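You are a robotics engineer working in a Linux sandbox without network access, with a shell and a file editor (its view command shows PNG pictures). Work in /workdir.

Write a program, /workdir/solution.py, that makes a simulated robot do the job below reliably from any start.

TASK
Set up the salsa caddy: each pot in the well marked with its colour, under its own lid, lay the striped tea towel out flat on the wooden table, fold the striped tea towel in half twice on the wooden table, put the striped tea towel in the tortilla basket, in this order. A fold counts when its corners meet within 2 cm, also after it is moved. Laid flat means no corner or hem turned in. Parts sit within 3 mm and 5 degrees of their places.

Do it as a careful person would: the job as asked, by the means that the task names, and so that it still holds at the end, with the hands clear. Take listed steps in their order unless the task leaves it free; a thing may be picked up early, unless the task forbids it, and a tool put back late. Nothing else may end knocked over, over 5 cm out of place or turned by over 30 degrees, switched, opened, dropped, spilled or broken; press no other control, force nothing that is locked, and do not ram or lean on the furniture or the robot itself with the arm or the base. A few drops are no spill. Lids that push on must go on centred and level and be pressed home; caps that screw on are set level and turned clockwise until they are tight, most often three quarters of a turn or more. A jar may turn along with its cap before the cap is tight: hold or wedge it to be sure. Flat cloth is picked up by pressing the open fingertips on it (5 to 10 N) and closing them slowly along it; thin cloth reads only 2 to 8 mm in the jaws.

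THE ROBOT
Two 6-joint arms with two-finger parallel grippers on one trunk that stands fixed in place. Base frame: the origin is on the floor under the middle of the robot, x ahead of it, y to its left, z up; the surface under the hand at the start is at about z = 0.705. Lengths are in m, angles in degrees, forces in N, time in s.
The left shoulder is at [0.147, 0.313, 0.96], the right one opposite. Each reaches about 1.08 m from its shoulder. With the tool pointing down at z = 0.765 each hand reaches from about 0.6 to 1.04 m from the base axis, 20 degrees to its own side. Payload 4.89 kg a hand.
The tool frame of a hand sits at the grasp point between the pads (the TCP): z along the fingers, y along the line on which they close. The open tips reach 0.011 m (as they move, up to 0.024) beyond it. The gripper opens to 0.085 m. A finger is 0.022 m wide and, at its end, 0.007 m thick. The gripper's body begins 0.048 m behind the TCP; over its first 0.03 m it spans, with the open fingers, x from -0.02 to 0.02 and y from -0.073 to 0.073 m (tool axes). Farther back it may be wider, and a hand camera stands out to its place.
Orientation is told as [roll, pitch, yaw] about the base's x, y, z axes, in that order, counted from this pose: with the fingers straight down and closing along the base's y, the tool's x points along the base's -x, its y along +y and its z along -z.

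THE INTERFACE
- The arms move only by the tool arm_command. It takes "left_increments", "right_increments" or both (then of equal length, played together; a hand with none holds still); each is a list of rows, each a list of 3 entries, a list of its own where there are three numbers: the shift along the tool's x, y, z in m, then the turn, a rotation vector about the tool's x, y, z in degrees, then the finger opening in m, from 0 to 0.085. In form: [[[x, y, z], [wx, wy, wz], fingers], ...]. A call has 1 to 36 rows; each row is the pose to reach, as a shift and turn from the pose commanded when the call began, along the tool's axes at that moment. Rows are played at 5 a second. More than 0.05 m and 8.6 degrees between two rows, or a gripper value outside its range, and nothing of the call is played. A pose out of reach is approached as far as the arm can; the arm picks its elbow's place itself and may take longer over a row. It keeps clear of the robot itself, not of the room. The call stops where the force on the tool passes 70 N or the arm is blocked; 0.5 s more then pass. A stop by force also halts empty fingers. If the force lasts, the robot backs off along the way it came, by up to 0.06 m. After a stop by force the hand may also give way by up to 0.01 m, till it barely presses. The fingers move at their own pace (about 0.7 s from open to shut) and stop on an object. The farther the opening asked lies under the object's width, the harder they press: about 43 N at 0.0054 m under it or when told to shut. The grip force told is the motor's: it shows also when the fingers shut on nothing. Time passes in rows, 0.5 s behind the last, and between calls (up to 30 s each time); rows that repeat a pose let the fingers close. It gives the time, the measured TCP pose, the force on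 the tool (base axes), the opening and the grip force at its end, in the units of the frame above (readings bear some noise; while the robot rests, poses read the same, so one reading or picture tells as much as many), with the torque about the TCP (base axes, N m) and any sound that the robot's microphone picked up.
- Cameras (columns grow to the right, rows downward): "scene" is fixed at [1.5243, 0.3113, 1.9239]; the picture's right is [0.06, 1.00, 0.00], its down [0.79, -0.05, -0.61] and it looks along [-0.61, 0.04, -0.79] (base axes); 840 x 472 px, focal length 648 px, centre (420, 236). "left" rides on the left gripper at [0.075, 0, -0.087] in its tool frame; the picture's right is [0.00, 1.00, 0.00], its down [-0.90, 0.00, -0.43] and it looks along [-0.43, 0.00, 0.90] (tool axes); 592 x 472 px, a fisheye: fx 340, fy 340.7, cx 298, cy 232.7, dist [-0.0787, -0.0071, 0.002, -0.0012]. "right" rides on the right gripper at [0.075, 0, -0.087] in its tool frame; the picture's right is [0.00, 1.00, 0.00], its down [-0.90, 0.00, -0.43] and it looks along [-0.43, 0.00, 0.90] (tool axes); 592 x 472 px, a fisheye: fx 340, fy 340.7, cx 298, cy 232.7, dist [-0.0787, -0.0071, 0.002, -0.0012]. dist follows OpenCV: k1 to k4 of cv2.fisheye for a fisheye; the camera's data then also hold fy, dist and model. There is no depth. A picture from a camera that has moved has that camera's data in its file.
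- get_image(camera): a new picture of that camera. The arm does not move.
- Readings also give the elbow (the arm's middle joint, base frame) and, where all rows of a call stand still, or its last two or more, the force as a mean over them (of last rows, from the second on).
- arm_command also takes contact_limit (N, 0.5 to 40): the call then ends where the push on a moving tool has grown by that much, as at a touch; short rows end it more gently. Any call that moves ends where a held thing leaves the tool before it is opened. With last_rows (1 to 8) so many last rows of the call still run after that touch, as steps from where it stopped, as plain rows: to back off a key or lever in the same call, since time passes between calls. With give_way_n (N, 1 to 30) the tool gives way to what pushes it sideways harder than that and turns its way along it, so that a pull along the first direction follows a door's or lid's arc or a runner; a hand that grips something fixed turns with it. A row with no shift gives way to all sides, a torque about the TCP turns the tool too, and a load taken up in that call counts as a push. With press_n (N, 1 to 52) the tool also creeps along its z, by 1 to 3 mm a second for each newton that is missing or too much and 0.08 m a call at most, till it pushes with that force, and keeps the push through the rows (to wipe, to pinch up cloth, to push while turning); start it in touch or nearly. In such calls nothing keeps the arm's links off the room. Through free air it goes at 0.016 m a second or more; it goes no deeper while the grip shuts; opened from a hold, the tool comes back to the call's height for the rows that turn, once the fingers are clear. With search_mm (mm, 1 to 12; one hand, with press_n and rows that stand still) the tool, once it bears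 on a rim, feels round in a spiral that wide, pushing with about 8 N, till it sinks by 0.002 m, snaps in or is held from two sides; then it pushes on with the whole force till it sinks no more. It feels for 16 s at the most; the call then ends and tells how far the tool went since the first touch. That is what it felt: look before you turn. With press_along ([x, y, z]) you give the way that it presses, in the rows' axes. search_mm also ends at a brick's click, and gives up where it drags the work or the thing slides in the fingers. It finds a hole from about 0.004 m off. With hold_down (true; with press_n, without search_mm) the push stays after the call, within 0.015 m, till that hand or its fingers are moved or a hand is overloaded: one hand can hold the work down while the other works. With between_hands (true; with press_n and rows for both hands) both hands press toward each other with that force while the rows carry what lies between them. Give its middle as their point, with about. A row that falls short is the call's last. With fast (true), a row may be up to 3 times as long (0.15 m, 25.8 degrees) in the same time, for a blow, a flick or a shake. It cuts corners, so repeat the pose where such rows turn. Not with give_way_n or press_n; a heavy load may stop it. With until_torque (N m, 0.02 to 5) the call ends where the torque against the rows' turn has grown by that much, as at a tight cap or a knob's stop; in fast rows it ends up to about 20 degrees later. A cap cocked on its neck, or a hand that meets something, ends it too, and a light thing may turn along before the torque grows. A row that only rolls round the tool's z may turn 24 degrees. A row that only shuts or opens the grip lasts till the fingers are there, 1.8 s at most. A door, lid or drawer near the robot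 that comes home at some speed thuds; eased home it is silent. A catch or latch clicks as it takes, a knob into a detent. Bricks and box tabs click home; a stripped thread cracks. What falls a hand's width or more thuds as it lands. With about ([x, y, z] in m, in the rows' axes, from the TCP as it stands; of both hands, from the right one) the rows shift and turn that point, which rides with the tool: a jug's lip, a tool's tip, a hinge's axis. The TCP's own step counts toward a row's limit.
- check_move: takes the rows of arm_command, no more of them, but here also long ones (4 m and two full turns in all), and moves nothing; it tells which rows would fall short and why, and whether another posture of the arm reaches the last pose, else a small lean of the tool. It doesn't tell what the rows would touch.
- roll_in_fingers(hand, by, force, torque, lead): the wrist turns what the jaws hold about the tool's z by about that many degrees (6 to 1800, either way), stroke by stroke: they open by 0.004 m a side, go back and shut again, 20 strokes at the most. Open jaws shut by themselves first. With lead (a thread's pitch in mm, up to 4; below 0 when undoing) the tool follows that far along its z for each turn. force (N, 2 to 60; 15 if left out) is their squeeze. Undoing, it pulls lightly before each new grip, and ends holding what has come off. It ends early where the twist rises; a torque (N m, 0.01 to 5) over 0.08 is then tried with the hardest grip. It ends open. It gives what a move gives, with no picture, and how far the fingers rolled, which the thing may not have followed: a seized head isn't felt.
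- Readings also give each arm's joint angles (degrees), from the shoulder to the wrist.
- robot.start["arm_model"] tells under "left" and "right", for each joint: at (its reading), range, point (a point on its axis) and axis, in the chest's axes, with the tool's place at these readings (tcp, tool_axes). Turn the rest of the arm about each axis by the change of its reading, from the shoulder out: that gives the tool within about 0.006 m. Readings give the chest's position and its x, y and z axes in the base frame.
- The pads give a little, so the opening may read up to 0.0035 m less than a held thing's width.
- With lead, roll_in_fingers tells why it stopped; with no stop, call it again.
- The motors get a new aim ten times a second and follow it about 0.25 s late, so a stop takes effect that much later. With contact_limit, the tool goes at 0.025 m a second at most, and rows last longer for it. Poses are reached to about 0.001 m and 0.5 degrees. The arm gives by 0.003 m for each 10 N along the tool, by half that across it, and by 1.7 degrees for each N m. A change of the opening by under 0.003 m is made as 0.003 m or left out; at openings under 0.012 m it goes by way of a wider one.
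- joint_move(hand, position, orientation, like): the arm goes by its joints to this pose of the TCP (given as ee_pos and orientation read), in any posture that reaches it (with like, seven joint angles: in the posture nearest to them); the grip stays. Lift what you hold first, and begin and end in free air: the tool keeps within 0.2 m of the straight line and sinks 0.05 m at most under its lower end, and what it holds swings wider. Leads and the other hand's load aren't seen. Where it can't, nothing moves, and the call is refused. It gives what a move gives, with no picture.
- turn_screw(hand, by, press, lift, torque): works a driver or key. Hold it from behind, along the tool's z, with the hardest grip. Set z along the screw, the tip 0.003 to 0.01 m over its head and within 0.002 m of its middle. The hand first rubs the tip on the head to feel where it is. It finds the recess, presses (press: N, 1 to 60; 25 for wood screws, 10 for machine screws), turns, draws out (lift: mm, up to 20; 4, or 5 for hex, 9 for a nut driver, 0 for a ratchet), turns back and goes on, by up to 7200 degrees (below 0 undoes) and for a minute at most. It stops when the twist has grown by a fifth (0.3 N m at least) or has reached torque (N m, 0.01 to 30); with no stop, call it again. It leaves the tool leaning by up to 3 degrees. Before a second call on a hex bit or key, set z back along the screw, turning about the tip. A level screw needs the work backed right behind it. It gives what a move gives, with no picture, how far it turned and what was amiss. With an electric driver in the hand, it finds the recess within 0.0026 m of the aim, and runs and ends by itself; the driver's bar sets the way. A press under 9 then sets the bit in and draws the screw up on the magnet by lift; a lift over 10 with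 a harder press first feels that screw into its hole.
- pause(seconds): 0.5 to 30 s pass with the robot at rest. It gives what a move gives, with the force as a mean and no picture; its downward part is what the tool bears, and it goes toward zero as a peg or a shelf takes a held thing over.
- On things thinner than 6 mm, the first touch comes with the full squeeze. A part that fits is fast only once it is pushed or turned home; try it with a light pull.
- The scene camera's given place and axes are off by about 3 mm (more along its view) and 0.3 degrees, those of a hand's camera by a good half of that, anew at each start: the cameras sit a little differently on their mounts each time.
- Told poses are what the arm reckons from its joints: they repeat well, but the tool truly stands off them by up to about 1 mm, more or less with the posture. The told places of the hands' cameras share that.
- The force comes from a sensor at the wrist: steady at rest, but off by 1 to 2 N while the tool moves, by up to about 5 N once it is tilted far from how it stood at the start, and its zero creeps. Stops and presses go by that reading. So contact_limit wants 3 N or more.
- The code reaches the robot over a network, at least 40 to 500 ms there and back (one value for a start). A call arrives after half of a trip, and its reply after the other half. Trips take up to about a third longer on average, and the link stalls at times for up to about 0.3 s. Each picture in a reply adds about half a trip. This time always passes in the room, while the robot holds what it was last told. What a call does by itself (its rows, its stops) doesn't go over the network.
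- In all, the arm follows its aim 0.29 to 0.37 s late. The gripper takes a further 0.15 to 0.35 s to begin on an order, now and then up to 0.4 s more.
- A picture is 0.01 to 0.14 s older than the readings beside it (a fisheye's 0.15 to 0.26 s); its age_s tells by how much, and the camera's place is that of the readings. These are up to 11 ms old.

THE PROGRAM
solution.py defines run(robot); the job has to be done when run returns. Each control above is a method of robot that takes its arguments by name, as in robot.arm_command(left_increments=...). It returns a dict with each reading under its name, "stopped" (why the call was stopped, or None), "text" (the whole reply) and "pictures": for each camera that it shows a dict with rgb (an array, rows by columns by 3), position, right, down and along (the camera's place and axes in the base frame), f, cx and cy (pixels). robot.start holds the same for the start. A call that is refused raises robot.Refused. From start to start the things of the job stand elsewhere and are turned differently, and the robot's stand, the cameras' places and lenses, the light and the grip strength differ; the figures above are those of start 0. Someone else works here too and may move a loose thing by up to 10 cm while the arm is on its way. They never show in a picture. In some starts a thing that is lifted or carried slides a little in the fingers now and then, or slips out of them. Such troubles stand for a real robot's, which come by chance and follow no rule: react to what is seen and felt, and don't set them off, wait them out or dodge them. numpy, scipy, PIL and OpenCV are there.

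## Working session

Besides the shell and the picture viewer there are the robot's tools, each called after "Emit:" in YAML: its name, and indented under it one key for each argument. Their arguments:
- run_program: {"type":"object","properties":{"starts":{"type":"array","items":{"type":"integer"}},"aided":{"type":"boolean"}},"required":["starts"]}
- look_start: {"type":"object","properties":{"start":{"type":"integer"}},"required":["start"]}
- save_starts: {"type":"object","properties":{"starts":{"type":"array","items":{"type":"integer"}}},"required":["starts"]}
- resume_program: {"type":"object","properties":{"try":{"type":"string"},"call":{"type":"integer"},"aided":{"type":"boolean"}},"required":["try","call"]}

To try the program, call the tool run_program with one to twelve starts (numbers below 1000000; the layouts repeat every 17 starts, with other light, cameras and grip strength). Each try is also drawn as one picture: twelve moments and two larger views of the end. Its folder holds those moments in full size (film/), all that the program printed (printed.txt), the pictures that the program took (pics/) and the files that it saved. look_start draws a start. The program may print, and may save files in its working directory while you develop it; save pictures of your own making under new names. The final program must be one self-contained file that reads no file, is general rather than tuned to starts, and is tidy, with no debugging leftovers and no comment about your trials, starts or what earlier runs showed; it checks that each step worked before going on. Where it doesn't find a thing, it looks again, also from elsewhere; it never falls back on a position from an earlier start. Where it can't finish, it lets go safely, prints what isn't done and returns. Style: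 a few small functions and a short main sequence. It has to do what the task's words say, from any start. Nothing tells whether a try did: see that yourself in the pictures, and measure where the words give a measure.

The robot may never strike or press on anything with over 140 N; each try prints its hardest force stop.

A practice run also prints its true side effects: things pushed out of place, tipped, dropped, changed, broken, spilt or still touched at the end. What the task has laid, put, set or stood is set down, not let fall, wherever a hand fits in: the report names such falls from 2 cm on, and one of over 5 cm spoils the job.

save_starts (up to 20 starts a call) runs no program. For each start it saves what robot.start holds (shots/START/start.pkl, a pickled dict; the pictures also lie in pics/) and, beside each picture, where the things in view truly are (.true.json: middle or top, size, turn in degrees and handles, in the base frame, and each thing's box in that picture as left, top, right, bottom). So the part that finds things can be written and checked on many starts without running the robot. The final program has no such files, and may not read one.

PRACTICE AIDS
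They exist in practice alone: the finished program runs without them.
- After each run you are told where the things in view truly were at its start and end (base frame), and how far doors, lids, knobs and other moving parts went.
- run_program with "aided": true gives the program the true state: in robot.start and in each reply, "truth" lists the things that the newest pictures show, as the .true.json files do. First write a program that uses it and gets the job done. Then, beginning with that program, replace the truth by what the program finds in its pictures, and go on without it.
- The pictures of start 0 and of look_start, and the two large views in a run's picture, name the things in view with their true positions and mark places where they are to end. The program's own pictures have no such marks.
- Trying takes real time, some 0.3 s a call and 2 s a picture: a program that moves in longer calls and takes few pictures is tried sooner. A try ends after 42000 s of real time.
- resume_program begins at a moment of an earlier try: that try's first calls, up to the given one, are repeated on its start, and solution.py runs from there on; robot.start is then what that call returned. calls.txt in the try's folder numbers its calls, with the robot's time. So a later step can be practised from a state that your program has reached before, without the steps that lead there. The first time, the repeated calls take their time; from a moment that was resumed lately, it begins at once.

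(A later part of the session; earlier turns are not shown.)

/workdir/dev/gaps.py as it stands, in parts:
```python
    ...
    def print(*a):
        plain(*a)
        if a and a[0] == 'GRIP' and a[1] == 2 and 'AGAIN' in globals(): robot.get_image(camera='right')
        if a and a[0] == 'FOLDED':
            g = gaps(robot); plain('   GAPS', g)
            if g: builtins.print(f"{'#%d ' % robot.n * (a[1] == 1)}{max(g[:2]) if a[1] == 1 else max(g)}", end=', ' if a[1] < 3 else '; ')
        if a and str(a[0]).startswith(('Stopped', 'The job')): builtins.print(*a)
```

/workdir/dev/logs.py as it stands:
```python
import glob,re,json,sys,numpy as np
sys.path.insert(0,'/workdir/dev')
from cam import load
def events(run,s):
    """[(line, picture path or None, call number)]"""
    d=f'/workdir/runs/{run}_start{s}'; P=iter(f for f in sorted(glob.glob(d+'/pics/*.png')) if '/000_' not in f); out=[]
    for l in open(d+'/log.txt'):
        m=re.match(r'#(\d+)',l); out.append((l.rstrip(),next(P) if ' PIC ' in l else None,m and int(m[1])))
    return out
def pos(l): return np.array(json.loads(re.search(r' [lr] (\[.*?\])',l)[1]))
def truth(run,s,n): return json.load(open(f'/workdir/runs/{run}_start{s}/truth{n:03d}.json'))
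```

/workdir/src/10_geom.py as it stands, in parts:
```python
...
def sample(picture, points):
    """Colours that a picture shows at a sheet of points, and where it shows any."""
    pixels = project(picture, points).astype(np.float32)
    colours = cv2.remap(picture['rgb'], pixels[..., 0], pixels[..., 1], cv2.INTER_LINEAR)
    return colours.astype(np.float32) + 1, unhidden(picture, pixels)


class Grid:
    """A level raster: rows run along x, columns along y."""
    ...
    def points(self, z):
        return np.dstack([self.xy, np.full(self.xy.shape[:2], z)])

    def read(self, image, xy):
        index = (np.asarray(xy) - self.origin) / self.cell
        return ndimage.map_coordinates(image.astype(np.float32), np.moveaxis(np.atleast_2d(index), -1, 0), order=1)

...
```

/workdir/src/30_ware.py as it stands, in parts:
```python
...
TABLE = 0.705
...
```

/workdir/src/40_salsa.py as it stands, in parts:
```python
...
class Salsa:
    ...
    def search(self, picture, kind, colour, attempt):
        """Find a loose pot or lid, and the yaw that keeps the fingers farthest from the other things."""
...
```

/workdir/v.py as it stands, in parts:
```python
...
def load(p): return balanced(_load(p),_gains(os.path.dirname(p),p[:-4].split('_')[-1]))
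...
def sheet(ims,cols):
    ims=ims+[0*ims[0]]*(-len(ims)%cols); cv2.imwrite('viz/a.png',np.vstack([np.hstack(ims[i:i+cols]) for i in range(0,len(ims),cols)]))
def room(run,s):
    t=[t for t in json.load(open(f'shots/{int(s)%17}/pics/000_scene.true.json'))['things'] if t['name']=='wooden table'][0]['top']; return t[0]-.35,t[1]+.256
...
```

```bash
cd /workdir && python3 t37.py 075 | cut -c1-330; cat t39.py; cat v.py; cat mock.py
```

```text
74#110 F1 [0,3][1,1] top028 g025,019 F2#140 [2,-27] [0,-23] [-2,1] h36 [.162,.224].96 stow009,009
74#412 F1 [-20,13][0,-17]
75#81 F1 [-6,1][-4,0] top028 g028,048 F2#111 [-6,2] [-5,-1] [-9,6] h28 [.164,.224].97 stow028,028 F3#122 [-8,2] [-9,0] [-7,4] h3 [.163,.221].97[.002,-.001]
75#205 F1 [1,-3][-2,-7] top028 g028,037 F2#235 [-4,-5] [-3,-11] [-6,3] h29 [.166,.224].96 stow032,021 F3#246 [-8,-5] [-8,-10] [-2,1] h36 [.164,.221].96[.008,-.003]
76#89 F1 [-1,1][1,2] top049 F2#105 [1,-1] [-4,279] [-3,281] h34 [.223,.318].92 top049 g016,041 F2#135 [-60,129] [-55,147] [52,-27] h32 [.226,.245].78
76#206 F1 [1,6][-2,8] top027 g027,041 F2#236 [-12,-1] [-13,-2] [-10,-3] h37 [.164,.226].96 stow032,019 F3#247 [-14,-1] [-15,-2] [-7,-7] h31 [.167,.222].97[.009,.006]
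76#373 F1 [1,3][-2,4] top027 g027,041 F2#403 [0,-7] [1,-8] [-6,-2] h34 [.166,.22].97 stow008,008 F3#414 [-8,-7] [1,-6] [38,-20] h45 [.174,.234].77[-.023,-.009]
77#292 F1 [-24,-19][0,-6] top028 g016,044 F2#322 [-7,44] [-13,17] [-10,7] h63 [.156,.202].76
78#133 F1 [-2,3][0,4] top029 g029,049 F2#163 [-1,-7] [-1,-7] [4,-5] h3 [.16,.22].97 stow02,02 F3#174 [-2,-5] [-3,-4] [33,-9] h4 [.103,.222].87[.02,.006]
78#273 F1 [-2,9][3,6] top029 g023,032 F2#303 [-2,-8] [-2,-10] [5,-11] h33 [.161,.222].96 stow02,02 F3#314 [-3,-8] [-4,-7] [35,-12] h31 [.106,.227].83[.02,.003]
78#427 F1 [-2,3][3,2] top029
79#92 F1 [0,-1][1,-1] top029 g024,04 F2#121 [-7,-15] [-22,-21] [-14,-24] h72 [.155,.161].78
80#175 F1 [0,-4][1,-1] top029 g029,023 F2#205 [2,-7] [-1,-10] [4,-8] h35 [.158,.22].95 stow035,032 F3#216 [-1,-5] [13,-5] [27,-12] h4 [.154,.222].92[.013,.001]
80#354 F1 [-1,7][9,-10] top023 g02,041 F2#384 [69,-50] [44,-75] [71,-64] h82 [.155,.158].73
81#128 F1 [-2,-3][1,-2] top028 g025,053 F2#158 [-2,-4] [0,-7] [-6,11] h3 [.165,.226].95 stow039,039 F3#169 [-3,-1] [-2,-4] [14,9] h31 [.15,.22].96[.007,-.002]
81#358 F1 [6,9][-4,3] top028 g025,056 F2#388 [-1,-7] [-1,-7] [6,-7] h34 [.163,.222].97 stow003,851 stow003,851 stow003,851 F3#420 [-1,-7] [-2,-7] [10,-9] h33 [.0,.0]nan[-.976,-.231]
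82#73 F1 [-1,1][-1,4] top028 g028,04 F2#103 [2,-2] [-4,-21] [-6,-19] h26 [.168,.24].93 stow04,04 F3#114 [-3,1] [-3,-16] [0,-18] h27 [.164,.236].95[-.004,.006]
83#87 F1 [-1,-4][-3,-4] top028 g028,037 F2#117 [-1,-2] [-1,-6] [-5,4] h22 [.163,.223].98 stow028,025 F3#128 [-2,-2] [-3,-5] [-2,5] h26 [.163,.221].98[.001,-.002]
83#218 F1 [-1,8][-1,4] top028 g028,04 F2#248 [2,-6] [-1,-7] [-3,-5] h35 [.161,.221].95 stow043,037 F3#259 [-4,-4] [-3,-7] [14,-23] h4 [.161,.227].93[-.004,-.001]
83#427 F1 [2,-5][-1,-7] top028 g028,047 F2#457 [8,-13] [9,-16] [21,-10] h31 [.163,.222].97 stow012,009 F3#468 [-6,-7] [-12,-7] [39,6] h51 [.183,.219].8[-.029,-.011]
84#149 F1 [-1,4][1,5] top024 g029,043 F2#179 [-1,-4] [2,-3] [-2,0] h22 [.161,.224].98 stow,852 stow,852 stow,852 F3#211 [-1,-4] [8,-1] [5,1] h2 [.048,.026].89[-.17,.185]
84#429 F1 [1,23][-24,-24]
85#219 F1 [-2,4][0,4] top029 g019,051 F2#249 [0,-3] [-3,-4] [-4,-1] h23 [.159,.223].98 stow032,032 F3#260 [-1,-2] [-4,-4] [7,-1] h33 [.161,.22].97[.002,.001]
85#408 F1 [-1,6][0,6] top029 g019,038 F2#438 [1,-5] [-3,-3] [-5,-1] h24 [.16,.224].97 stow032,032 F3#449 [-2,-5] [-2,-4] [15,-8] h32 [.161,.22].97[.002,.002]
import sys; sys.argv=['v']
src=open('v.py').read(); exec(src[:src.index("if __name__")])
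ims=[]
for s in range(74,86):
    E=events('075',s); ex,yc=room('075',s)
    for i,(l,p,n) in enumerate(E):
        k=[e[0] for e in E[i+1:i+3] if e[0].startswith(('FOLDED 2','FOLDED 3'))]
        if p and k:
            T=truth('075',s,n); t=[t for t in T if 'towel' in t['name']]
            if not t: continue
            c=np.array(t[0]['own_corners']); m=c[:,:2].mean(0)+(.078,.105); gap=max(np.linalg.norm(a-b) for a in c for b in c)
            if gap>.06: continue
            pic=load(p); g=Grid((m[0]-.11,m[0]+.11-1e-4),(m[1]-.14,m[1]+.14-1e-4),.001)
            im=np.ascontiguousarray(np.uint8((sample(pic,g.points(TABLE+.008))[0]-1).clip(0,255))[...,::-1])
            for q in c: cv2.circle(im,tuple(int(round(a)) for a in ((q[:2]-g.origin)/g.cell)[::-1]),1,(0,160,0),-1)
            cv2.putText(im,f'{s}#{n} F{k[0][7]} {1000*gap:.0f}',(2,11),0,.4,(255,0,0)); ims.append(im)
sheet(ims,7); print_(len(ims))
"""python3 v.py run start [first [last]] -> viz/a.png: top-down views of all pictures with mask, truth corners"""
import sys,glob; sys.path.insert(0,'dev')
from logs import *
exec(''.join(open(f).read() for f in sorted(glob.glob('src/*.py')))); r3=lambda *a:0; print_=print; print=lambda *a:0
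import functools,os
_load=load
@functools.lru_cache(None)
def _gains(d,cam): return colour_gains(_load(f'{d}/000_{cam}.png')) if os.path.exists(f'{d}/000_{cam}.png') else np.ones(3)
def load(p): return balanced(_load(p),_gains(os.path.dirname(p),p[:-4].split('_')[-1]))
def top(png,T,ex,yc,label,mask=True,cell=.002,X=(-.02,.42),Y=.33):
    p=load(png); g=Grid((ex+X[0],ex+X[1]-1e-4),(yc-Y,yc+Y-1e-4),cell)
    im=np.ascontiguousarray(np.uint8((sample(p,g.points(TABLE+.002))[0]-1).clip(0,255))[...,::-1]); px=lambda q:tuple(int(round(a)) for a in ((np.array(q[:2])-g.origin)/g.cell)[::-1])
    if mask:
        c=Cloth(p,Grid((ex,ex+.36),(yc-.28,yc+.28),.002))
        for q in c.grid.border(c.mask): cv2.circle(im,px(q),0,(255,0,0))
        if c.area>.003:
            for h in c.long_hems()[:1]: cv2.line(im,px(h.right),px(h.left),(255,0,255),1)
            for k in c.tips():
                if k.flaw<2.5: cv2.putText(im,f'{k.flaw:.1f}',px(k.point+.03*k.inward+(0,-.012)),0,.35,(0,0,0))
    for t in T:
        if 'towel' in t['name']:
            for k,q in enumerate(t['own_corners']): cv2.putText(im,str(k),px(q),0,.35,(0,90,0)); cv2.circle(im,px(q),1,(0,255,0),-1)
            label+=f" {t['lies_open']}"
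    cv2.putText(im,label,(2,11),0,.4,(0,255,255)); return im
def sheet(ims,cols):
    ims=ims+[0*ims[0]]*(-len(ims)%cols); cv2.imwrite('viz/a.png',np.vstack([np.hstack(ims[i:i+cols]) for i in range(0,len(ims),cols)]))
def room(run,s):
    t=[t for t in json.load(open(f'shots/{int(s)%17}/pics/000_scene.true.json'))['things'] if t['name']=='wooden table'][0]['top']; return t[0]-.35,t[1]+.256
def marked(run,s,lo,hi,**k):
    E=events(run,s); ex,yc=room(run,s); out=[]
    for i,(l,p,n) in enumerate(E):
        if p and lo<=n<=hi and load(p)['position'][0]<ex+.3:
            im=top(p,truth(run,s,n),ex,yc,f'{s}#{n}',**k); X=k.get('X',(-.02,.42)); Y=k.get('Y',.33); c=k.get('cell',.002)
            for l2,p2,n2 in E[i+1:]:
                if p2: break
                if "'contact_limit': 4" in l2:
                    q=pos(l2)[:2]; yaw=json.loads(re.search(r'o=(\[.*?\])',l2)[1])[2]
                    cv2.line(im,*[tuple(int(a) for a in ((q+d*.0235*ray(yaw+90)-(ex+X[0],yc-Y))/c)[::-1]) for d in (1,-1)],(0,0,0),2)
                if l2.startswith('LOST'): cv2.putText(im,'LOST',(2,24),0,.4,(0,0,255))
            out.append(im)
    return out
if __name__=='__main__':
    run=sys.argv[1]; ims=[]
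    for a in sys.argv[2:]:
        s,lo,hi=(list(map(int,a.split(':')))+[12,999][len(a.split(':'))-1:])[:3]
        ims+=marked(run,s,lo,hi,X=(-.02,.38),Y=.28)
    sheet(ims,7)
"""smoke test: python3 mock.py START  (kinematic mock; pictures are the start's)"""
import pickle,json,sys,os,runpy,numpy as np
from scipy.spatial.transform import Rotation as Rot
sys.path.insert(0,'/workdir/dev'); import kin
n=int(sys.argv[1]); S=pickle.load(open(f'/workdir/shots/{n}/start.pkl','rb')); T=json.load(open(f'/workdir/shots/{n}/pics/000_scene.true.json'))['things']
D=np.diag([-1.,1,-1])
class R:
    class Refused(Exception): pass
    def __init__(s):
        s.start=dict(S,truth=T); s.t=0; s.p={h:(np.array(S[h+'_ee_pos']),kin.ori(*S[h+'_orientation']),.085) for h in('left','right')}; s.q={h:None for h in s.p}
    def reply(s):
        r=dict(t=s.t,stopped=None,text='',truth=T)
        for h,(p,A,g) in s.p.items():
            r.update({h+'_ee_pos':p.round(4).tolist(),h+'_orientation':Rot.from_matrix(A@D).as_euler('xyz',degrees=True).round(1).tolist(),h+'_ft_force':[0,0,0],h+'_mean force':[0,0,0],h+'_moment':[0,0,0],h+'_opening':round(max(g,.003),4),h+'_grasp_force':0})
        return r
    def arm_command(s,**k):
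        L={len(v) for a,v in k.items() if 'incr' in a}; assert len(L)==1 and 1<=min(L)<=36,L
        json.dumps(k)
        for h in s.p:
            if h+'_increments' in k:
                p0,A0,_=s.p[h]; a,B=np.zeros(3),np.eye(3)
                for i,(d,w,g) in enumerate(k[h+'_increments']):
                    if i%8==7: s.q[h]=kin.ik(h,p0+A0@a,A0@B,s.q[h])[0]
                    W=Rot.from_rotvec(w,degrees=True).as_matrix(); assert np.linalg.norm(d-a)<=.05 and np.degrees(Rot.from_matrix(B.T@W).magnitude())<=8.6 and 0<=g<=.085,(d,a,w,g); a,B=np.array(d),W
                s.p[h]=(p0+A0@a,A0@B,g); s.q[h],e=kin.ik(h,s.p[h][0],s.p[h][1],s.q[h])
                if e>.002: print('UNREACHABLE',h,s.p[h][0].round(3),round(e,3),s.q[h].round())
        s.t+=.2*min(L)+.5; return s.reply()
    def pause(s,seconds): s.t+=seconds; return s.reply()
    def get_image(s,camera): return dict(pictures={camera:S['pictures'][camera]},truth=T,text='',stopped=None)
os.makedirs(f'/tmp/mock_start{n}',exist_ok=True); os.chdir(f'/tmp/mock_start{n}'); open('log.txt','w')
r=R(); runpy.run_path('/workdir/solution.py')['run'](r); print('ok, t',round(r.t))
```

```bash
cd /workdir && ls runs/075_start84 | grep -v truth; cat runs/075_start84/printed.txt | tail -5; sed -n 664,690p runs/075_start84/log.txt | cut -c1-200; cat t37.py >/dev/null; grep -n "^#1[01][0-9] \|^#11[0-9] " runs/075_start83/log.txt | cut -c1-130 | tail -24; sed -n 105,125p runs/075_start83/calls.txt
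```

```text
calls.txt
film
film.png
log.txt
pics
printed.txt
solution.py
#149 5, 13, 16; #429 34, TIME UP at 442
#283 t=676/3973 l [0.559,0.1165,1.1588] o=[0.2,0.1,0.0] F=[0.4,-0.1,-0.6] w=0.0852 g=0.1  
#283 t=676/3973 r [0.5043,-0.302,1.0804] o=[-0.2,0.0,0.3] F=[-0.5,-0.8,-0.4] w=0.0852 g=0.2  
#284 PIC left
LOOK [0.79, 7.22] [1.0, 2.0, 0.9, 0.7] [0.314, 0.368]
DO hem -1.0
#285 t=680/3980 l [0.43,0.2597,0.77] o=[0.2,0.0,0.0] F=[0.6,0.0,0.1] w=0.04 g=0.0  
#285 t=680/3980 r [0.4302,-0.0268,0.7701] o=[-0.1,0.1,0.0] F=[0.2,0.0,0.0] w=0.04 g=0.0  
#286 t=683/3991 l [0.4309,0.2596,0.7292] o=[0.2,0.0,0.0] F=[0.7,-0.2,2.2] w=0.04 g=0.6 {'contact_limit': 4} stopped in row 10 (right hand): the force on the tool changed by as much as was asked; the c
#286 t=683/3991 r [0.4302,-0.0265,0.7297] o=[0.0,0.1,0.0] F=[0.3,-1.0,1.2] w=0.04 g=0.1 {'contact_limit': 4} stopped in row 10 (right hand): the force on the tool changed by as much as was asked; the 
   TOWEL [[0.599,-0.071,0.706],[0.723,0.278,0.706],[0.411,0.292,0.706],[0.44,-0.026,0.706]] open 0.77 top 0.737
#287 t=684/3999 l [0.431,0.2596,0.729] o=[0.1,-0.1,-0.1] F=[-0.1,0.1,5.3] w=0.04 g=0.2 {'press_n': 6} 
#287 t=684/3999 r [0.4303,-0.0265,0.7293] o=[0.0,0.0,0.0] F=[-0.3,-1.1,4.7] w=0.04 g=0.3 {'press_n': 6} 
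#288 t=687/4020 l [0.4308,0.2425,0.7313] o=[0.1,0.2,0.0] F=[0.8,-0.3,1.3] w=0.0108 g=0.1 {'press_n': 6} stopped in row 6 (left hand): the force on the tool passed its limit at 70 N (the readings are f
#288 t=687/4020 r [0.4307,-0.0101,0.7318] o=[-0.2,-0.2,0.0] F=[0.2,-0.4,1.9] w=0.012 g=0.9 {'press_n': 6} stopped in row 6 (left hand): the force on the tool passed its limit at 70 N (the readings are
   TOWEL [[0.596,-0.073,0.707],[0.722,0.277,0.706],[0.409,0.26,0.706],[0.435,-0.014,0.706]] open 0.73 top 0.737
#289 t=689/4032 l [0.4308,0.2426,0.7342] o=[0.0,0.2,0.0] F=[0.7,-0.1,-0.6] w=0.0024 g=12.1  
#289 t=689/4032 r [0.4308,-0.0103,0.7341] o=[-0.2,-0.2,0.0] F=[0.2,-0.1,0.4] w=0.0036 g=8.0  
   TOWEL [[0.596,-0.073,0.707],[0.722,0.277,0.706],[0.409,0.256,0.707],[0.435,-0.015,0.706]] open 0.73 top 0.737
#290 t=690/4041 l [0.4311,0.2428,0.7633] o=[0.0,0.1,0.0] F=[0.4,-0.1,-0.3] w=0.0024 g=12.3  
#290 t=690/4041 r [0.4306,-0.0101,0.7643] o=[-0.2,-0.2,0.0] F=[-0.1,-0.5,-0.4] w=0.0036 g=7.8  
   TOWEL [[0.596,-0.072,0.706],[0.72,0.277,0.706],[0.409,0.252,0.732],[0.434,-0.015,0.724]] open 0.72 top 0.756
#291 t=693/4059 l [0.5633,0.2377,1.0741] o=[0.0,0.0,-0.1] F=[0.5,-0.2,-0.6] w=0.0024 g=12.4  
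#291 t=693/4059 r [0.5634,-0.0008,1.0733] o=[-0.2,-0.1,0.0] F=[0.0,-0.6,-0.3] w=0.0036 g=7.6  
   TOWEL [[0.582,-0.018,0.787],[0.6,0.273,0.788],[0.541,0.247,1.042],[0.561,-0.005,1.027]] open 0.22 top 1.066
#292 t=695/4069 l [0.5629,0.254,1.0734] o=[-0.2,0.0,-0.1] F=[0.9,-2.9,-0.3] w=0.0024 g=12.5 {'contact_limit': 3} stopped in row 6 (left hand): the force on the tool changed by as much as was asked; th
#292 t=695/4069 r [0.563,-0.0168,1.0737] o=[0.0,-0.2,0.0] F=[-0.1,1.2,0.2] w=0.0036 g=7.7 {'contact_limit': 3} stopped in row 6 (left hand): the force on the tool changed by as much as was asked; the 
   TOWEL [[0.558,-0.024,0.784],[0.583,0.278,0.786],[0.541,0.264,1.042],[0.559,-0.019,1.028]] open 0.17 top 1.066
240:#106 t=209/1335 l [0.6773,0.2214,0.7327] o=[-0.2,12.0,-2.3] F=[-0.1,-0.1,0.3] w=0.0037 g=27.8  
241:#106 t=209/1335 r [0.4717,0.2272,0.7305] o=[0.0,-0.2,-1.9] F=[1.4,0.2,2.4] w=0.0028 g=5.1  
243:#107 t=210/1344 l [0.6768,0.2214,0.7631] o=[-0.2,12.0,-2.3] F=[-0.1,-0.2,-0.5] w=0.0037 g=27.6  
244:#107 t=210/1344 r [0.4713,0.2269,0.7605] o=[0.0,-0.2,-1.9] F=[0.6,0.0,-0.3] w=0.0028 g=4.9  
247:#108 PIC right
248:#109 t=216/1392 l [0.384,0.3223,0.8007] o=[0.1,11.9,89.8] F=[0.0,-0.3,0.0] w=0.0037 g=28.1  
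249:#109 t=216/1392 r [0.3837,0.1168,0.8] o=[-0.1,0.2,90.1] F=[0.2,0.5,-0.1] w=0.0028 g=4.7  
251:#110 t=220/1424 l [0.6444,0.4079,0.7387] o=[12.5,11.6,92.6] F=[-0.6,-0.6,1.8] w=0.0037 g=28.1  
252:#110 t=220/1424 r [0.6435,0.2017,0.7382] o=[11.6,0.1,90.2] F=[0.8,0.1,0.8] w=0.0028 g=4.5  
254:#111 t=221/1434 l [0.644,0.4078,0.7377] o=[12.5,11.6,92.6] F=[0.1,-0.3,-0.2] w=0.0195 g=0.1  
255:#111 t=221/1434 r [0.6433,0.2016,0.7382] o=[12.1,0.3,90.2] F=[-0.1,0.5,0.3] w=0.0195 g=0.1  
257:#112 t=223/1440 l [0.6518,0.4077,0.7782] o=[12.4,11.6,92.6] F=[0.1,-0.5,-0.6] w=0.0195 g=0.1  
258:#112 t=223/1440 r [0.6515,0.2021,0.7787] o=[12.1,0.3,90.2] F=[0.2,0.4,0.4] w=0.0195 g=0.1  
260:#113 t=224/1442 l [0.6521,0.4077,0.8688] o=[12.4,11.6,92.6] F=[0.0,-0.8,-0.5] w=0.0195 g=0.0  
261:#113 t=224/1442 r [0.6505,0.2025,0.8683] o=[12.0,0.3,90.2] F=[0.3,-0.2,0.3] w=0.0195 g=0.1  
262:#114 t=227/1447 l [0.6096,0.219,1.159] o=[0.0,0.1,0.0] F=[-0.1,0.0,-0.4] w=0.0849 g=0.0  
263:#114 t=227/1447 r [0.5531,-0.1982,1.0808] o=[-0.1,-0.2,0.1] F=[0.9,0.4,0.3] w=0.0853 g=0.1  
264:#115 PIC left
265:#116 t=229/1452 l [0.5921,0.3098,1.0044] o=[-0.1,0.2,0.0] F=[-0.3,-0.4,0.3] w=0.0849 g=0.1  
266:#116 t=229/1452 r [0.553,-0.1984,1.0805] o=[-0.1,-0.2,0.2] F=[0.4,0.0,0.0] w=0.0853 g=0.1  
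267:#117 PIC left
270:#118 t=231/1456 l [0.8547,0.29,1.0486] o=[0.0,0.2,0.0] F=[0.1,0.0,0.0] w=0.0849 g=0.1  
271:#118 t=231/1456 r [0.5532,-0.1983,1.0804] o=[-0.2,-0.2,0.2] F=[0.4,0.7,-0.2] w=0.0853 g=0.0  
272:#119 PIC left
105 207.2 s arm_command
106 208.7 s arm_command
107 209.9 s arm_command
108 210.0 s get_image
109 216.1 s arm_command
110 220.0 s arm_command
111 221.2 s arm_command
112 222.7 s arm_command
113 223.8 s arm_command
114 227.2 s arm_command
115 227.2 s get_image
116 229.0 s arm_command
117 229.0 s get_image
118 231.2 s arm_command
119 231.2 s get_image
120 235.6 s arm_command
121 237.2 s arm_command
122 238.7 s arm_command
123 243.0 s arm_command
124 244.6 s arm_command
125 245.9 s arm_command
```

```bash
cd /workdir && python3 - <<'E'
import glob,re
for d in sorted(glob.glob('runs/075_start*')):
    L=open(d+'/log.txt').read().split('\n')
    for i,l in enumerate(L):
        if l.startswith('GRIP 2'):
            prev=[x for x in L[i-12:i] if x.startswith('#') and ' r [' in x][-3:]
            nxt=[x for x in L[i:i+9] if x.startswith('#') and ' r [' in x][:2]
            f=lambda x:(re.search(r',([\d.]+)\] o=',x)[1][2:]+' F'+re.search(r'F=\[.*,(.*?)\]',x)[1]+' w'+re.search(r'w=(\S+)',x)[1][3:]+' g'+re.search(r'g=(\S+)',x)[1]+('!' if 'stopped' in x else ''))
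            print(d[-2:],prev[0].split()[0],' | '.join(map(f,prev+nxt)))
E
python3 - <<'E'
import glob,re,numpy as np,collections
H=collections.defaultdict(list)
for d in sorted(glob.glob('/workdir/runs/075_start*')):
    for x in open(d+'/log.txt'):
        m=re.match(r'#\d+ \S+ ([lr]) .* w=(\S+) g=(\S+)',x)
        if m and float(m[2])<.007: H[d[-2:],m[1]].append(float(m[3]))
for k,v in H.items(): print(k,np.percentile(v,[5,25,50,75,95]).round())
E
```

```text
74 #128 7309 F5.6 w121 g0.5 | 731 F0.2 w025 g19.6 | 7609 F-1.0 w025 g20.1 | 7997 F-0.2 w025 g20.1 | 7375 F-0.6 w025 g19.8
75 #99 7307 F6.2 w115 g0.8 | 7309 F0.3 w028 g6.8 | 7605 F-0.5 w028 g6.5 | 8008 F0.0 w023 g6.8 | 737 F-0.1 w023 g6.3
75 #223 7308 F6.0 w113 g0.3 | 7307 F2.1 w028 g7.3 | 7598 F-0.6 w028 g7.0 | 8004 F-0.4 w028 g6.2 | 7366 F0.5 w028 g6.1
76 #123 7321 F7.1 w124 g1.4 | 7327 F0.6 w016 g28.8 | 7623 F-0.3 w016 g29.1 | 8009 F0.3 w016 g28.9 | 7389 F0.3 w016 g28.7
76 #224 7312 F7.0 w116 g0.1 | 7315 F0.7 w027 g3.7 | 7616 F0.0 w027 g4.3 | 8015 F0.4 w027 g3.6 | 7384 F0.0 w027 g3.7
76 #391 7314 F4.5 w119 g1.3 | 7324 F0.4 w027 g3.1 | 7617 F0.1 w027 g3.6 | 8001 F0.6 w027 g2.9 | 7378 F0.3 w027 g3.0
77 #310 7304 F6.5 w12 g1.1 | 7307 F0.2 w016 g31.0 | 7605 F-0.2 w016 g31.0 | 9203 F-0.2 w g25.3! | 08 F0.0 w852 g0.0
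78 #151 7303 F6.1 w107 g0.0 | 7305 F0.8 w029 g4.9 | 7614 F-0.7 w029 g5.6 | 8013 F-0.1 w029 g5.5 | 7392 F0.5 w029 g5.0
78 #291 7305 F6.0 w113 g0.4 | 7304 F2.2 w023 g10.9 | 7599 F0.0 w023 g10.4 | 7992 F0.7 w023 g10.7 | 7365 F0.4 w023 g10.3
79 #110 7306 F4.5 w112 g0.6 | 7307 F0.8 w019 g5.3 | 7613 F-0.1 w024 g5.5 | 9201 F0.2 w008 g0.0! | 7463 F0.6 w008 g0.0
80 #193 731 F5.4 w116 g0.6 | 7308 F2.2 w029 g3.9 | 76 F-0.2 w029 g3.6 | 8012 F0.8 w029 g3.5 | 7396 F0.6 w029 g3.8
80 #372 7307 F6.4 w116 g1.4 | 731 F0.0 w02 g7.7 | 7604 F-1.2 w02 g7.6 | 9211 F-0.3 w g0.1! | 0806 F0.3 w847 g0.0
81 #146 731 F4.5 w112 g0.4 | 7312 F0.6 w025 g8.9 | 7618 F-0.1 w025 g9.1 | 7997 F0.8 w025 g9.1 | 7382 F0.7 w025 g9.2
81 #376 7307 F5.5 w109 g0.0 | 732 F0.9 w025 g9.8 | 762 F0.4 w025 g9.4 | 8008 F0.9 w025 g9.5 | 7384 F1.3 w025 g9.4
82 #91 7304 F6.9 w115 g0.7 | 7307 F0.8 w028 g3.2 | 7606 F0.7 w028 g3.6 | 8009 F0.4 w028 g3.0 | 7382 F-0.3 w028 g2.9
83 #105 7305 F6.6 w105 g0.0 | 7305 F2.4 w028 g5.1 | 7605 F-0.3 w028 g4.9 | 8 F-0.1 w028 g4.7 | 7382 F0.8 w028 g4.5
83 #236 7305 F6.0 w115 g0.6 | 7307 F1.2 w028 g8.1 | 7612 F0.0 w028 g8.7 | 8013 F0.6 w025 g8.4 | 7371 F1.0 w025 g8.7
83 #445 7305 F5.0 w112 g0.1 | 731 F1.2 w028 g6.4 | 7613 F0.7 w028 g5.9 | 8016 F1.7 w028 g6.0 | 7369 F1.8 w028 g6.5
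84 #167 7305 F4.7 w112 g0.2 | 731 F0.1 w029 g6.8 | 7616 F-0.2 w029 g6.7 | 8009 F0.0 w029 g7.3 | 7377 F0.1 w029 g7.1
85 #237 7307 F6.7 w122 g0.5 | 7306 F2.3 w019 g25.5 | 7602 F-1.2 w019 g25.1 | 7999 F-0.1 w019 g25.9 | 7368 F-0.3 w019 g26.1
85 #426 7307 F6.0 w122 g1.0 | 7308 F0.7 w019 g26.0 | 761 F0.0 w019 g25.6 | 8001 F-0.5 w019 g25.8 | 7378 F-0.2 w019 g26.2
('74', 'l') [ 2.  4. 12. 20. 20.]
('74', 'r') [ 2.  3.  5.  9. 20.]
('75', 'l') [ 4.  5.  7. 29. 29.]
('75', 'r') [ 4.  5.  7. 28. 29.]
('76', 'l') [ 3.  5.  8. 28. 29.]
('76', 'r') [ 3.  5. 28. 29. 29.]
('77', 'l') [ 3.  7. 10. 31. 31.]
('77', 'r') [ 3.  5.  7.  8. 31.]
('78', 'l') [ 5.  8. 12. 44. 45.]
('78', 'r') [ 6.  8. 11. 15. 45.]
('79', 'r') [ 4.  8. 10. 32. 41.]
('79', 'l') [ 5.  9. 10. 14. 41.]
('80', 'l') [ 4.  5.  7. 24. 24.]
('80', 'r') [ 3.  5.  8. 23. 24.]
('81', 'l') [ 5.  6.  9. 38. 39.]
('81', 'r') [ 5.  7.  9. 10. 39.]
('82', 'l') [ 2.  4.  9. 23. 23.]
('82', 'r') [ 3.  5.  7. 13. 23.]
('83', 'l') [ 4.  6. 26. 28. 28.]
('83', 'r') [ 3.  5.  7.  8. 28.]
('84', 'l') [ 4.  5.  8. 24. 30.]
('84', 'r') [ 4.  7.  9. 30. 30.]
('85', 'l') [ 3.  4. 10. 26. 26.]
('85', 'r') [ 3.  4.  6. 25. 26.]
```

```bash
cd /workdir && for s in 74 75 76 77 78 79 80 81 82 83 84 85; do grep -h "stopped" runs/075_start$s/log.txt | grep -v "changed by as much" | sed "s/^/$s /" | cut -c1-190; done; grep -B14 -A3 "LOST IN FOLD" runs/075_start7[79]/log.txt | cut -c1-210 | cut -d- -f2- | grep -v STEP | tail -40
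```

```text
74 #147 t=336/2046 l [0.919,0.2818,0.762] o=[-25.0,0.1,91.3] F=[-1.5,-0.7,1.4] w=0.0 g=16.7  stopped in row 4 (left hand): the held thing left the tool; the commanded pose is now the measure
77 #314 t=738/4681 l [0.4346,0.2159,0.9214] o=[0.3,11.9,77.6] F=[-0.7,-0.4,-1.0] w=0.0044 g=7.8  stopped in row 20 (right hand): the held thing left the tool; the commanded pose is now the m
77 #314 t=738/4681 r [0.3916,0.022,0.9203] o=[0.2,-0.1,77.5] F=[-0.1,-0.9,-0.2] w=0.0 g=25.3  stopped in row 20 (right hand): the held thing left the tool; the commanded pose is now the meas
79 #114 t=252/1629 l [0.5886,0.1997,0.92] o=[-0.4,12.4,15.1] F=[0.4,-0.5,-1.1] w=0.004 g=13.6  stopped in row 10 (right hand): the held thing left the tool; the commanded pose is now the mea
79 #114 t=252/1629 r [0.3952,0.1449,0.9201] o=[0.0,0.1,15.4] F=[0.0,0.2,0.2] w=0.0008 g=0.0  stopped in row 10 (right hand): the held thing left the tool; the commanded pose is now the measu
80 #376 t=805/4740 l [0.4007,0.27,0.9214] o=[0.1,11.5,85.7] F=[0.1,-0.2,0.3] w=0.0035 g=23.5  stopped in row 22 (right hand): the held thing left the tool; the commanded pose is now the meas
80 #376 t=805/4740 r [0.3864,0.0697,0.9211] o=[0.1,0.1,86.1] F=[-0.3,0.8,-0.3] w=0.0 g=0.1  stopped in row 22 (right hand): the held thing left the tool; the commanded pose is now the measur
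84 #288 t=687/4020 l [0.4308,0.2425,0.7313] o=[0.1,0.2,0.0] F=[0.8,-0.3,1.3] w=0.0108 g=0.1 {'press_n': 6} stopped in row 6 (left hand): the force on the tool passed its limit at 70 N (the r
84 #288 t=687/4020 r [0.4307,-0.0101,0.7318] o=[-0.2,-0.2,0.0] F=[0.2,-0.4,1.9] w=0.012 g=0.9 {'press_n': 6} stopped in row 6 (left hand): the force on the tool passed its limit at 70 N (the
#310 t=730/4629 l [0.6793,0.1199,0.7325] o=[-0.2,11.6,0.8] F=[-0.2,1.7,6.5] w=0.0116 g=1.4 {'press_n': 6} 
#310 t=730/4629 r [0.4782,0.1168,0.7304] o=[-0.1,-0.3,0.6] F=[-0.6,-0.2,6.5] w=0.012 g=1.1 {'press_n': 6} 
   TOWEL [[0.482,-0.024,0.711],[0.506,-0.002,0.708],[0.473,0.242,0.708],[0.481,0.262,0.706]] open 0.47 top 0.742
#311 t=732/4640 l [0.6787,0.1199,0.7329] o=[-0.1,11.9,0.8] F=[-0.7,0.6,0.5] w=0.0044 g=8.4  
#311 t=732/4640 r [0.4776,0.1167,0.7307] o=[0.0,-0.2,0.6] F=[-0.6,-0.8,0.2] w=0.0016 g=31.0  
   TOWEL [[0.482,-0.024,0.712],[0.506,-0.002,0.708],[0.471,0.239,0.708],[0.478,0.258,0.706]] open 0.46 top 0.743
#312 t=733/4649 l [0.6789,0.1199,0.7621] o=[-0.1,11.8,0.9] F=[-0.2,0.5,-0.6] w=0.0044 g=8.7  
#312 t=733/4649 r [0.4778,0.1167,0.7605] o=[0.0,-0.2,0.6] F=[-0.5,-1.1,-0.2] w=0.0016 g=31.0  
   TOWEL [[0.483,-0.019,0.712],[0.507,0.002,0.708],[0.473,0.237,0.708],[0.48,0.256,0.706]] open 0.44 top 0.756
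GRIP 2 0.0016 0.0044
#313 PIC right
#314 t=738/4681 l [0.4346,0.2159,0.9214] o=[0.3,11.9,77.6] F=[-0.7,-0.4,-1.0] w=0.0044 g=7.8  stopped in row 20 (right hand): the held thing left the tool; the commanded pose is now the
#314 t=738/4681 r [0.3916,0.022,0.9203] o=[0.2,-0.1,77.5] F=[-0.1,-0.9,-0.2] w=0.0 g=25.3  stopped in row 20 (right hand): the held thing left the tool; the commanded pose is now the me
   TOWEL [[0.454,0.148,0.706],[0.478,0.146,0.71],[0.406,0.154,0.683],[0.448,0.144,0.706]] open 0.11 top 0.912
runs/075_start77/log.txt:LOST IN FOLD
#315 t=743/4699 r [0.5559,-0.2998,1.08] o=[0.0,0.0,-0.1] F=[-0.6,-1.0,0.0] w=0.0852 g=0.0  
   TOWEL [[0.454,0.148,0.706],[0.484,0.144,0.708],[0.401,0.169,0.684],[0.448,0.144,0.706]] open 0.12 top 0.912
#316 t=748/4727 l [0.5965,0.29,0.7464] o=[-0.1,0.1,0.0] F=[-0.2,0.3,0.3] w=0.0044 g=8.1  
-
#110 t=246/1592 r [0.428,0.1756,0.7306] o=[0.2,0.2,-2.0] F=[0.8,0.6,4.5] w=0.0112 g=0.6 {'press_n': 6} 
   TOWEL [[0.431,0.028,0.711],[0.429,0.045,0.707],[0.425,0.298,0.706],[0.43,0.315,0.706]] open 0.46 top 0.738
#111 t=248/1602 l [0.6283,0.1691,0.7329] o=[-0.2,12.3,-1.7] F=[-0.4,0.7,0.9] w=0.004 g=13.5  
#111 t=248/1602 r [0.4273,0.1754,0.7307] o=[0.2,0.2,-2.0] F=[0.0,0.0,0.8] w=0.0019 g=5.3  
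   TOWEL [[0.427,0.033,0.71],[0.426,0.049,0.707],[0.425,0.3,0.706],[0.43,0.316,0.706]] open 0.46 top 0.741
#112 t=249/1611 l [0.6279,0.1702,0.7621] o=[-0.3,12.3,-1.7] F=[-0.2,0.1,-0.8] w=0.004 g=13.8  
#112 t=249/1611 r [0.4274,0.1757,0.7613] o=[0.0,0.3,-2.0] F=[-0.1,-0.4,-0.1] w=0.0024 g=5.5  
   TOWEL [[0.427,0.039,0.71],[0.425,0.054,0.707],[0.425,0.295,0.706],[0.43,0.311,0.706]] open 0.44 top 0.76
GRIP 2 0.0024 0.004
#113 PIC right
   TOWEL [[0.427,0.039,0.71],[0.425,0.054,0.707],[0.425,0.294,0.706],[0.43,0.311,0.706]] open 0.44 top 0.76
#114 t=252/1629 l [0.5886,0.1997,0.92] o=[-0.4,12.4,15.1] F=[0.4,-0.5,-1.1] w=0.004 g=13.6  stopped in row 10 (right hand): the held thing left the tool; the commanded pose is now the m
#114 t=252/1629 r [0.3952,0.1449,0.9201] o=[0.0,0.1,15.4] F=[0.0,0.2,0.2] w=0.0008 g=0.0  stopped in row 10 (right hand): the held thing left the tool; the commanded pose is now the mea
   TOWEL [[0.544,0.175,0.706],[0.547,0.174,0.714],[0.586,0.198,0.706],[0.576,0.195,0.706]] open 0.1 top 0.912
runs/075_start79/log.txt:LOST IN FOLD
#115 t=255/1649 l [0.5459,0.3382,0.7463] o=[0.0,0.0,-0.2] F=[0.2,0.7,1.0] w=0.004 g=13.5  
#115 t=255/1649 r [0.5461,-0.0027,0.7463] o=[0.0,-0.1,0.0] F=[0.0,0.1,0.6] w=0.0008 g=0.0  
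   TOWEL [[0.492,0.264,0.706],[0.5,0.261,0.712],[0.514,0.289,0.711],[0.509,0.269,0.706]] open 0.14 top 0.768
```

```bash
cd /workdir && cat > t41.py <<'E'
import sys; sys.argv=['v']
src=open('v.py').read(); exec(src[:src.index("if __name__")])
ims=[]
for s in range(74,86):
    E=events('075',s); ex,yc=room('075',s)
    for i,(l,p,n) in enumerate(E):
        k=[e[0] for e in E[i+1:i+3] if e[0].startswith(('FOLDED 2',))]
        if p and k:
            T=truth('075',s,n); t=[t for t in T if 'towel' in t['name']]
            if not t: continue
            c=np.array(t[0]['own_corners']); m=c[:,:2].mean(0); gap=max(np.linalg.norm(a-b) for a in c for b in c)
            if gap>.06: continue
            pic=load(p); g=Grid((m[0]-.03,m[0]+.19-1e-4),(m[1]-.03,m[1]+.07-1e-4),.0005)
            rgb=sample(pic,g.points(TABLE+.008))[0]-1
            w=np.percentile(rgb[...,2],85)
            im=np.ascontiguousarray(np.uint8(((rgb/w-.45)*400).clip(0,255))[...,::-1])
            for q in c: cv2.circle(im,tuple(int(round(a)) for a in ((q[:2]-g.origin)/g.cell)[::-1]),1,(0,160,0) if q[2]<c[:,2].max() else (255,0,0),-1)
            cv2.putText(im,f'{s}#{n} {1000*gap:.0f}',(2,11),0,.4,(255,0,0)); ims.append(im)
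sheet(ims,9); print_(len(ims))
E
python3 t41.py
```

```text
19
```

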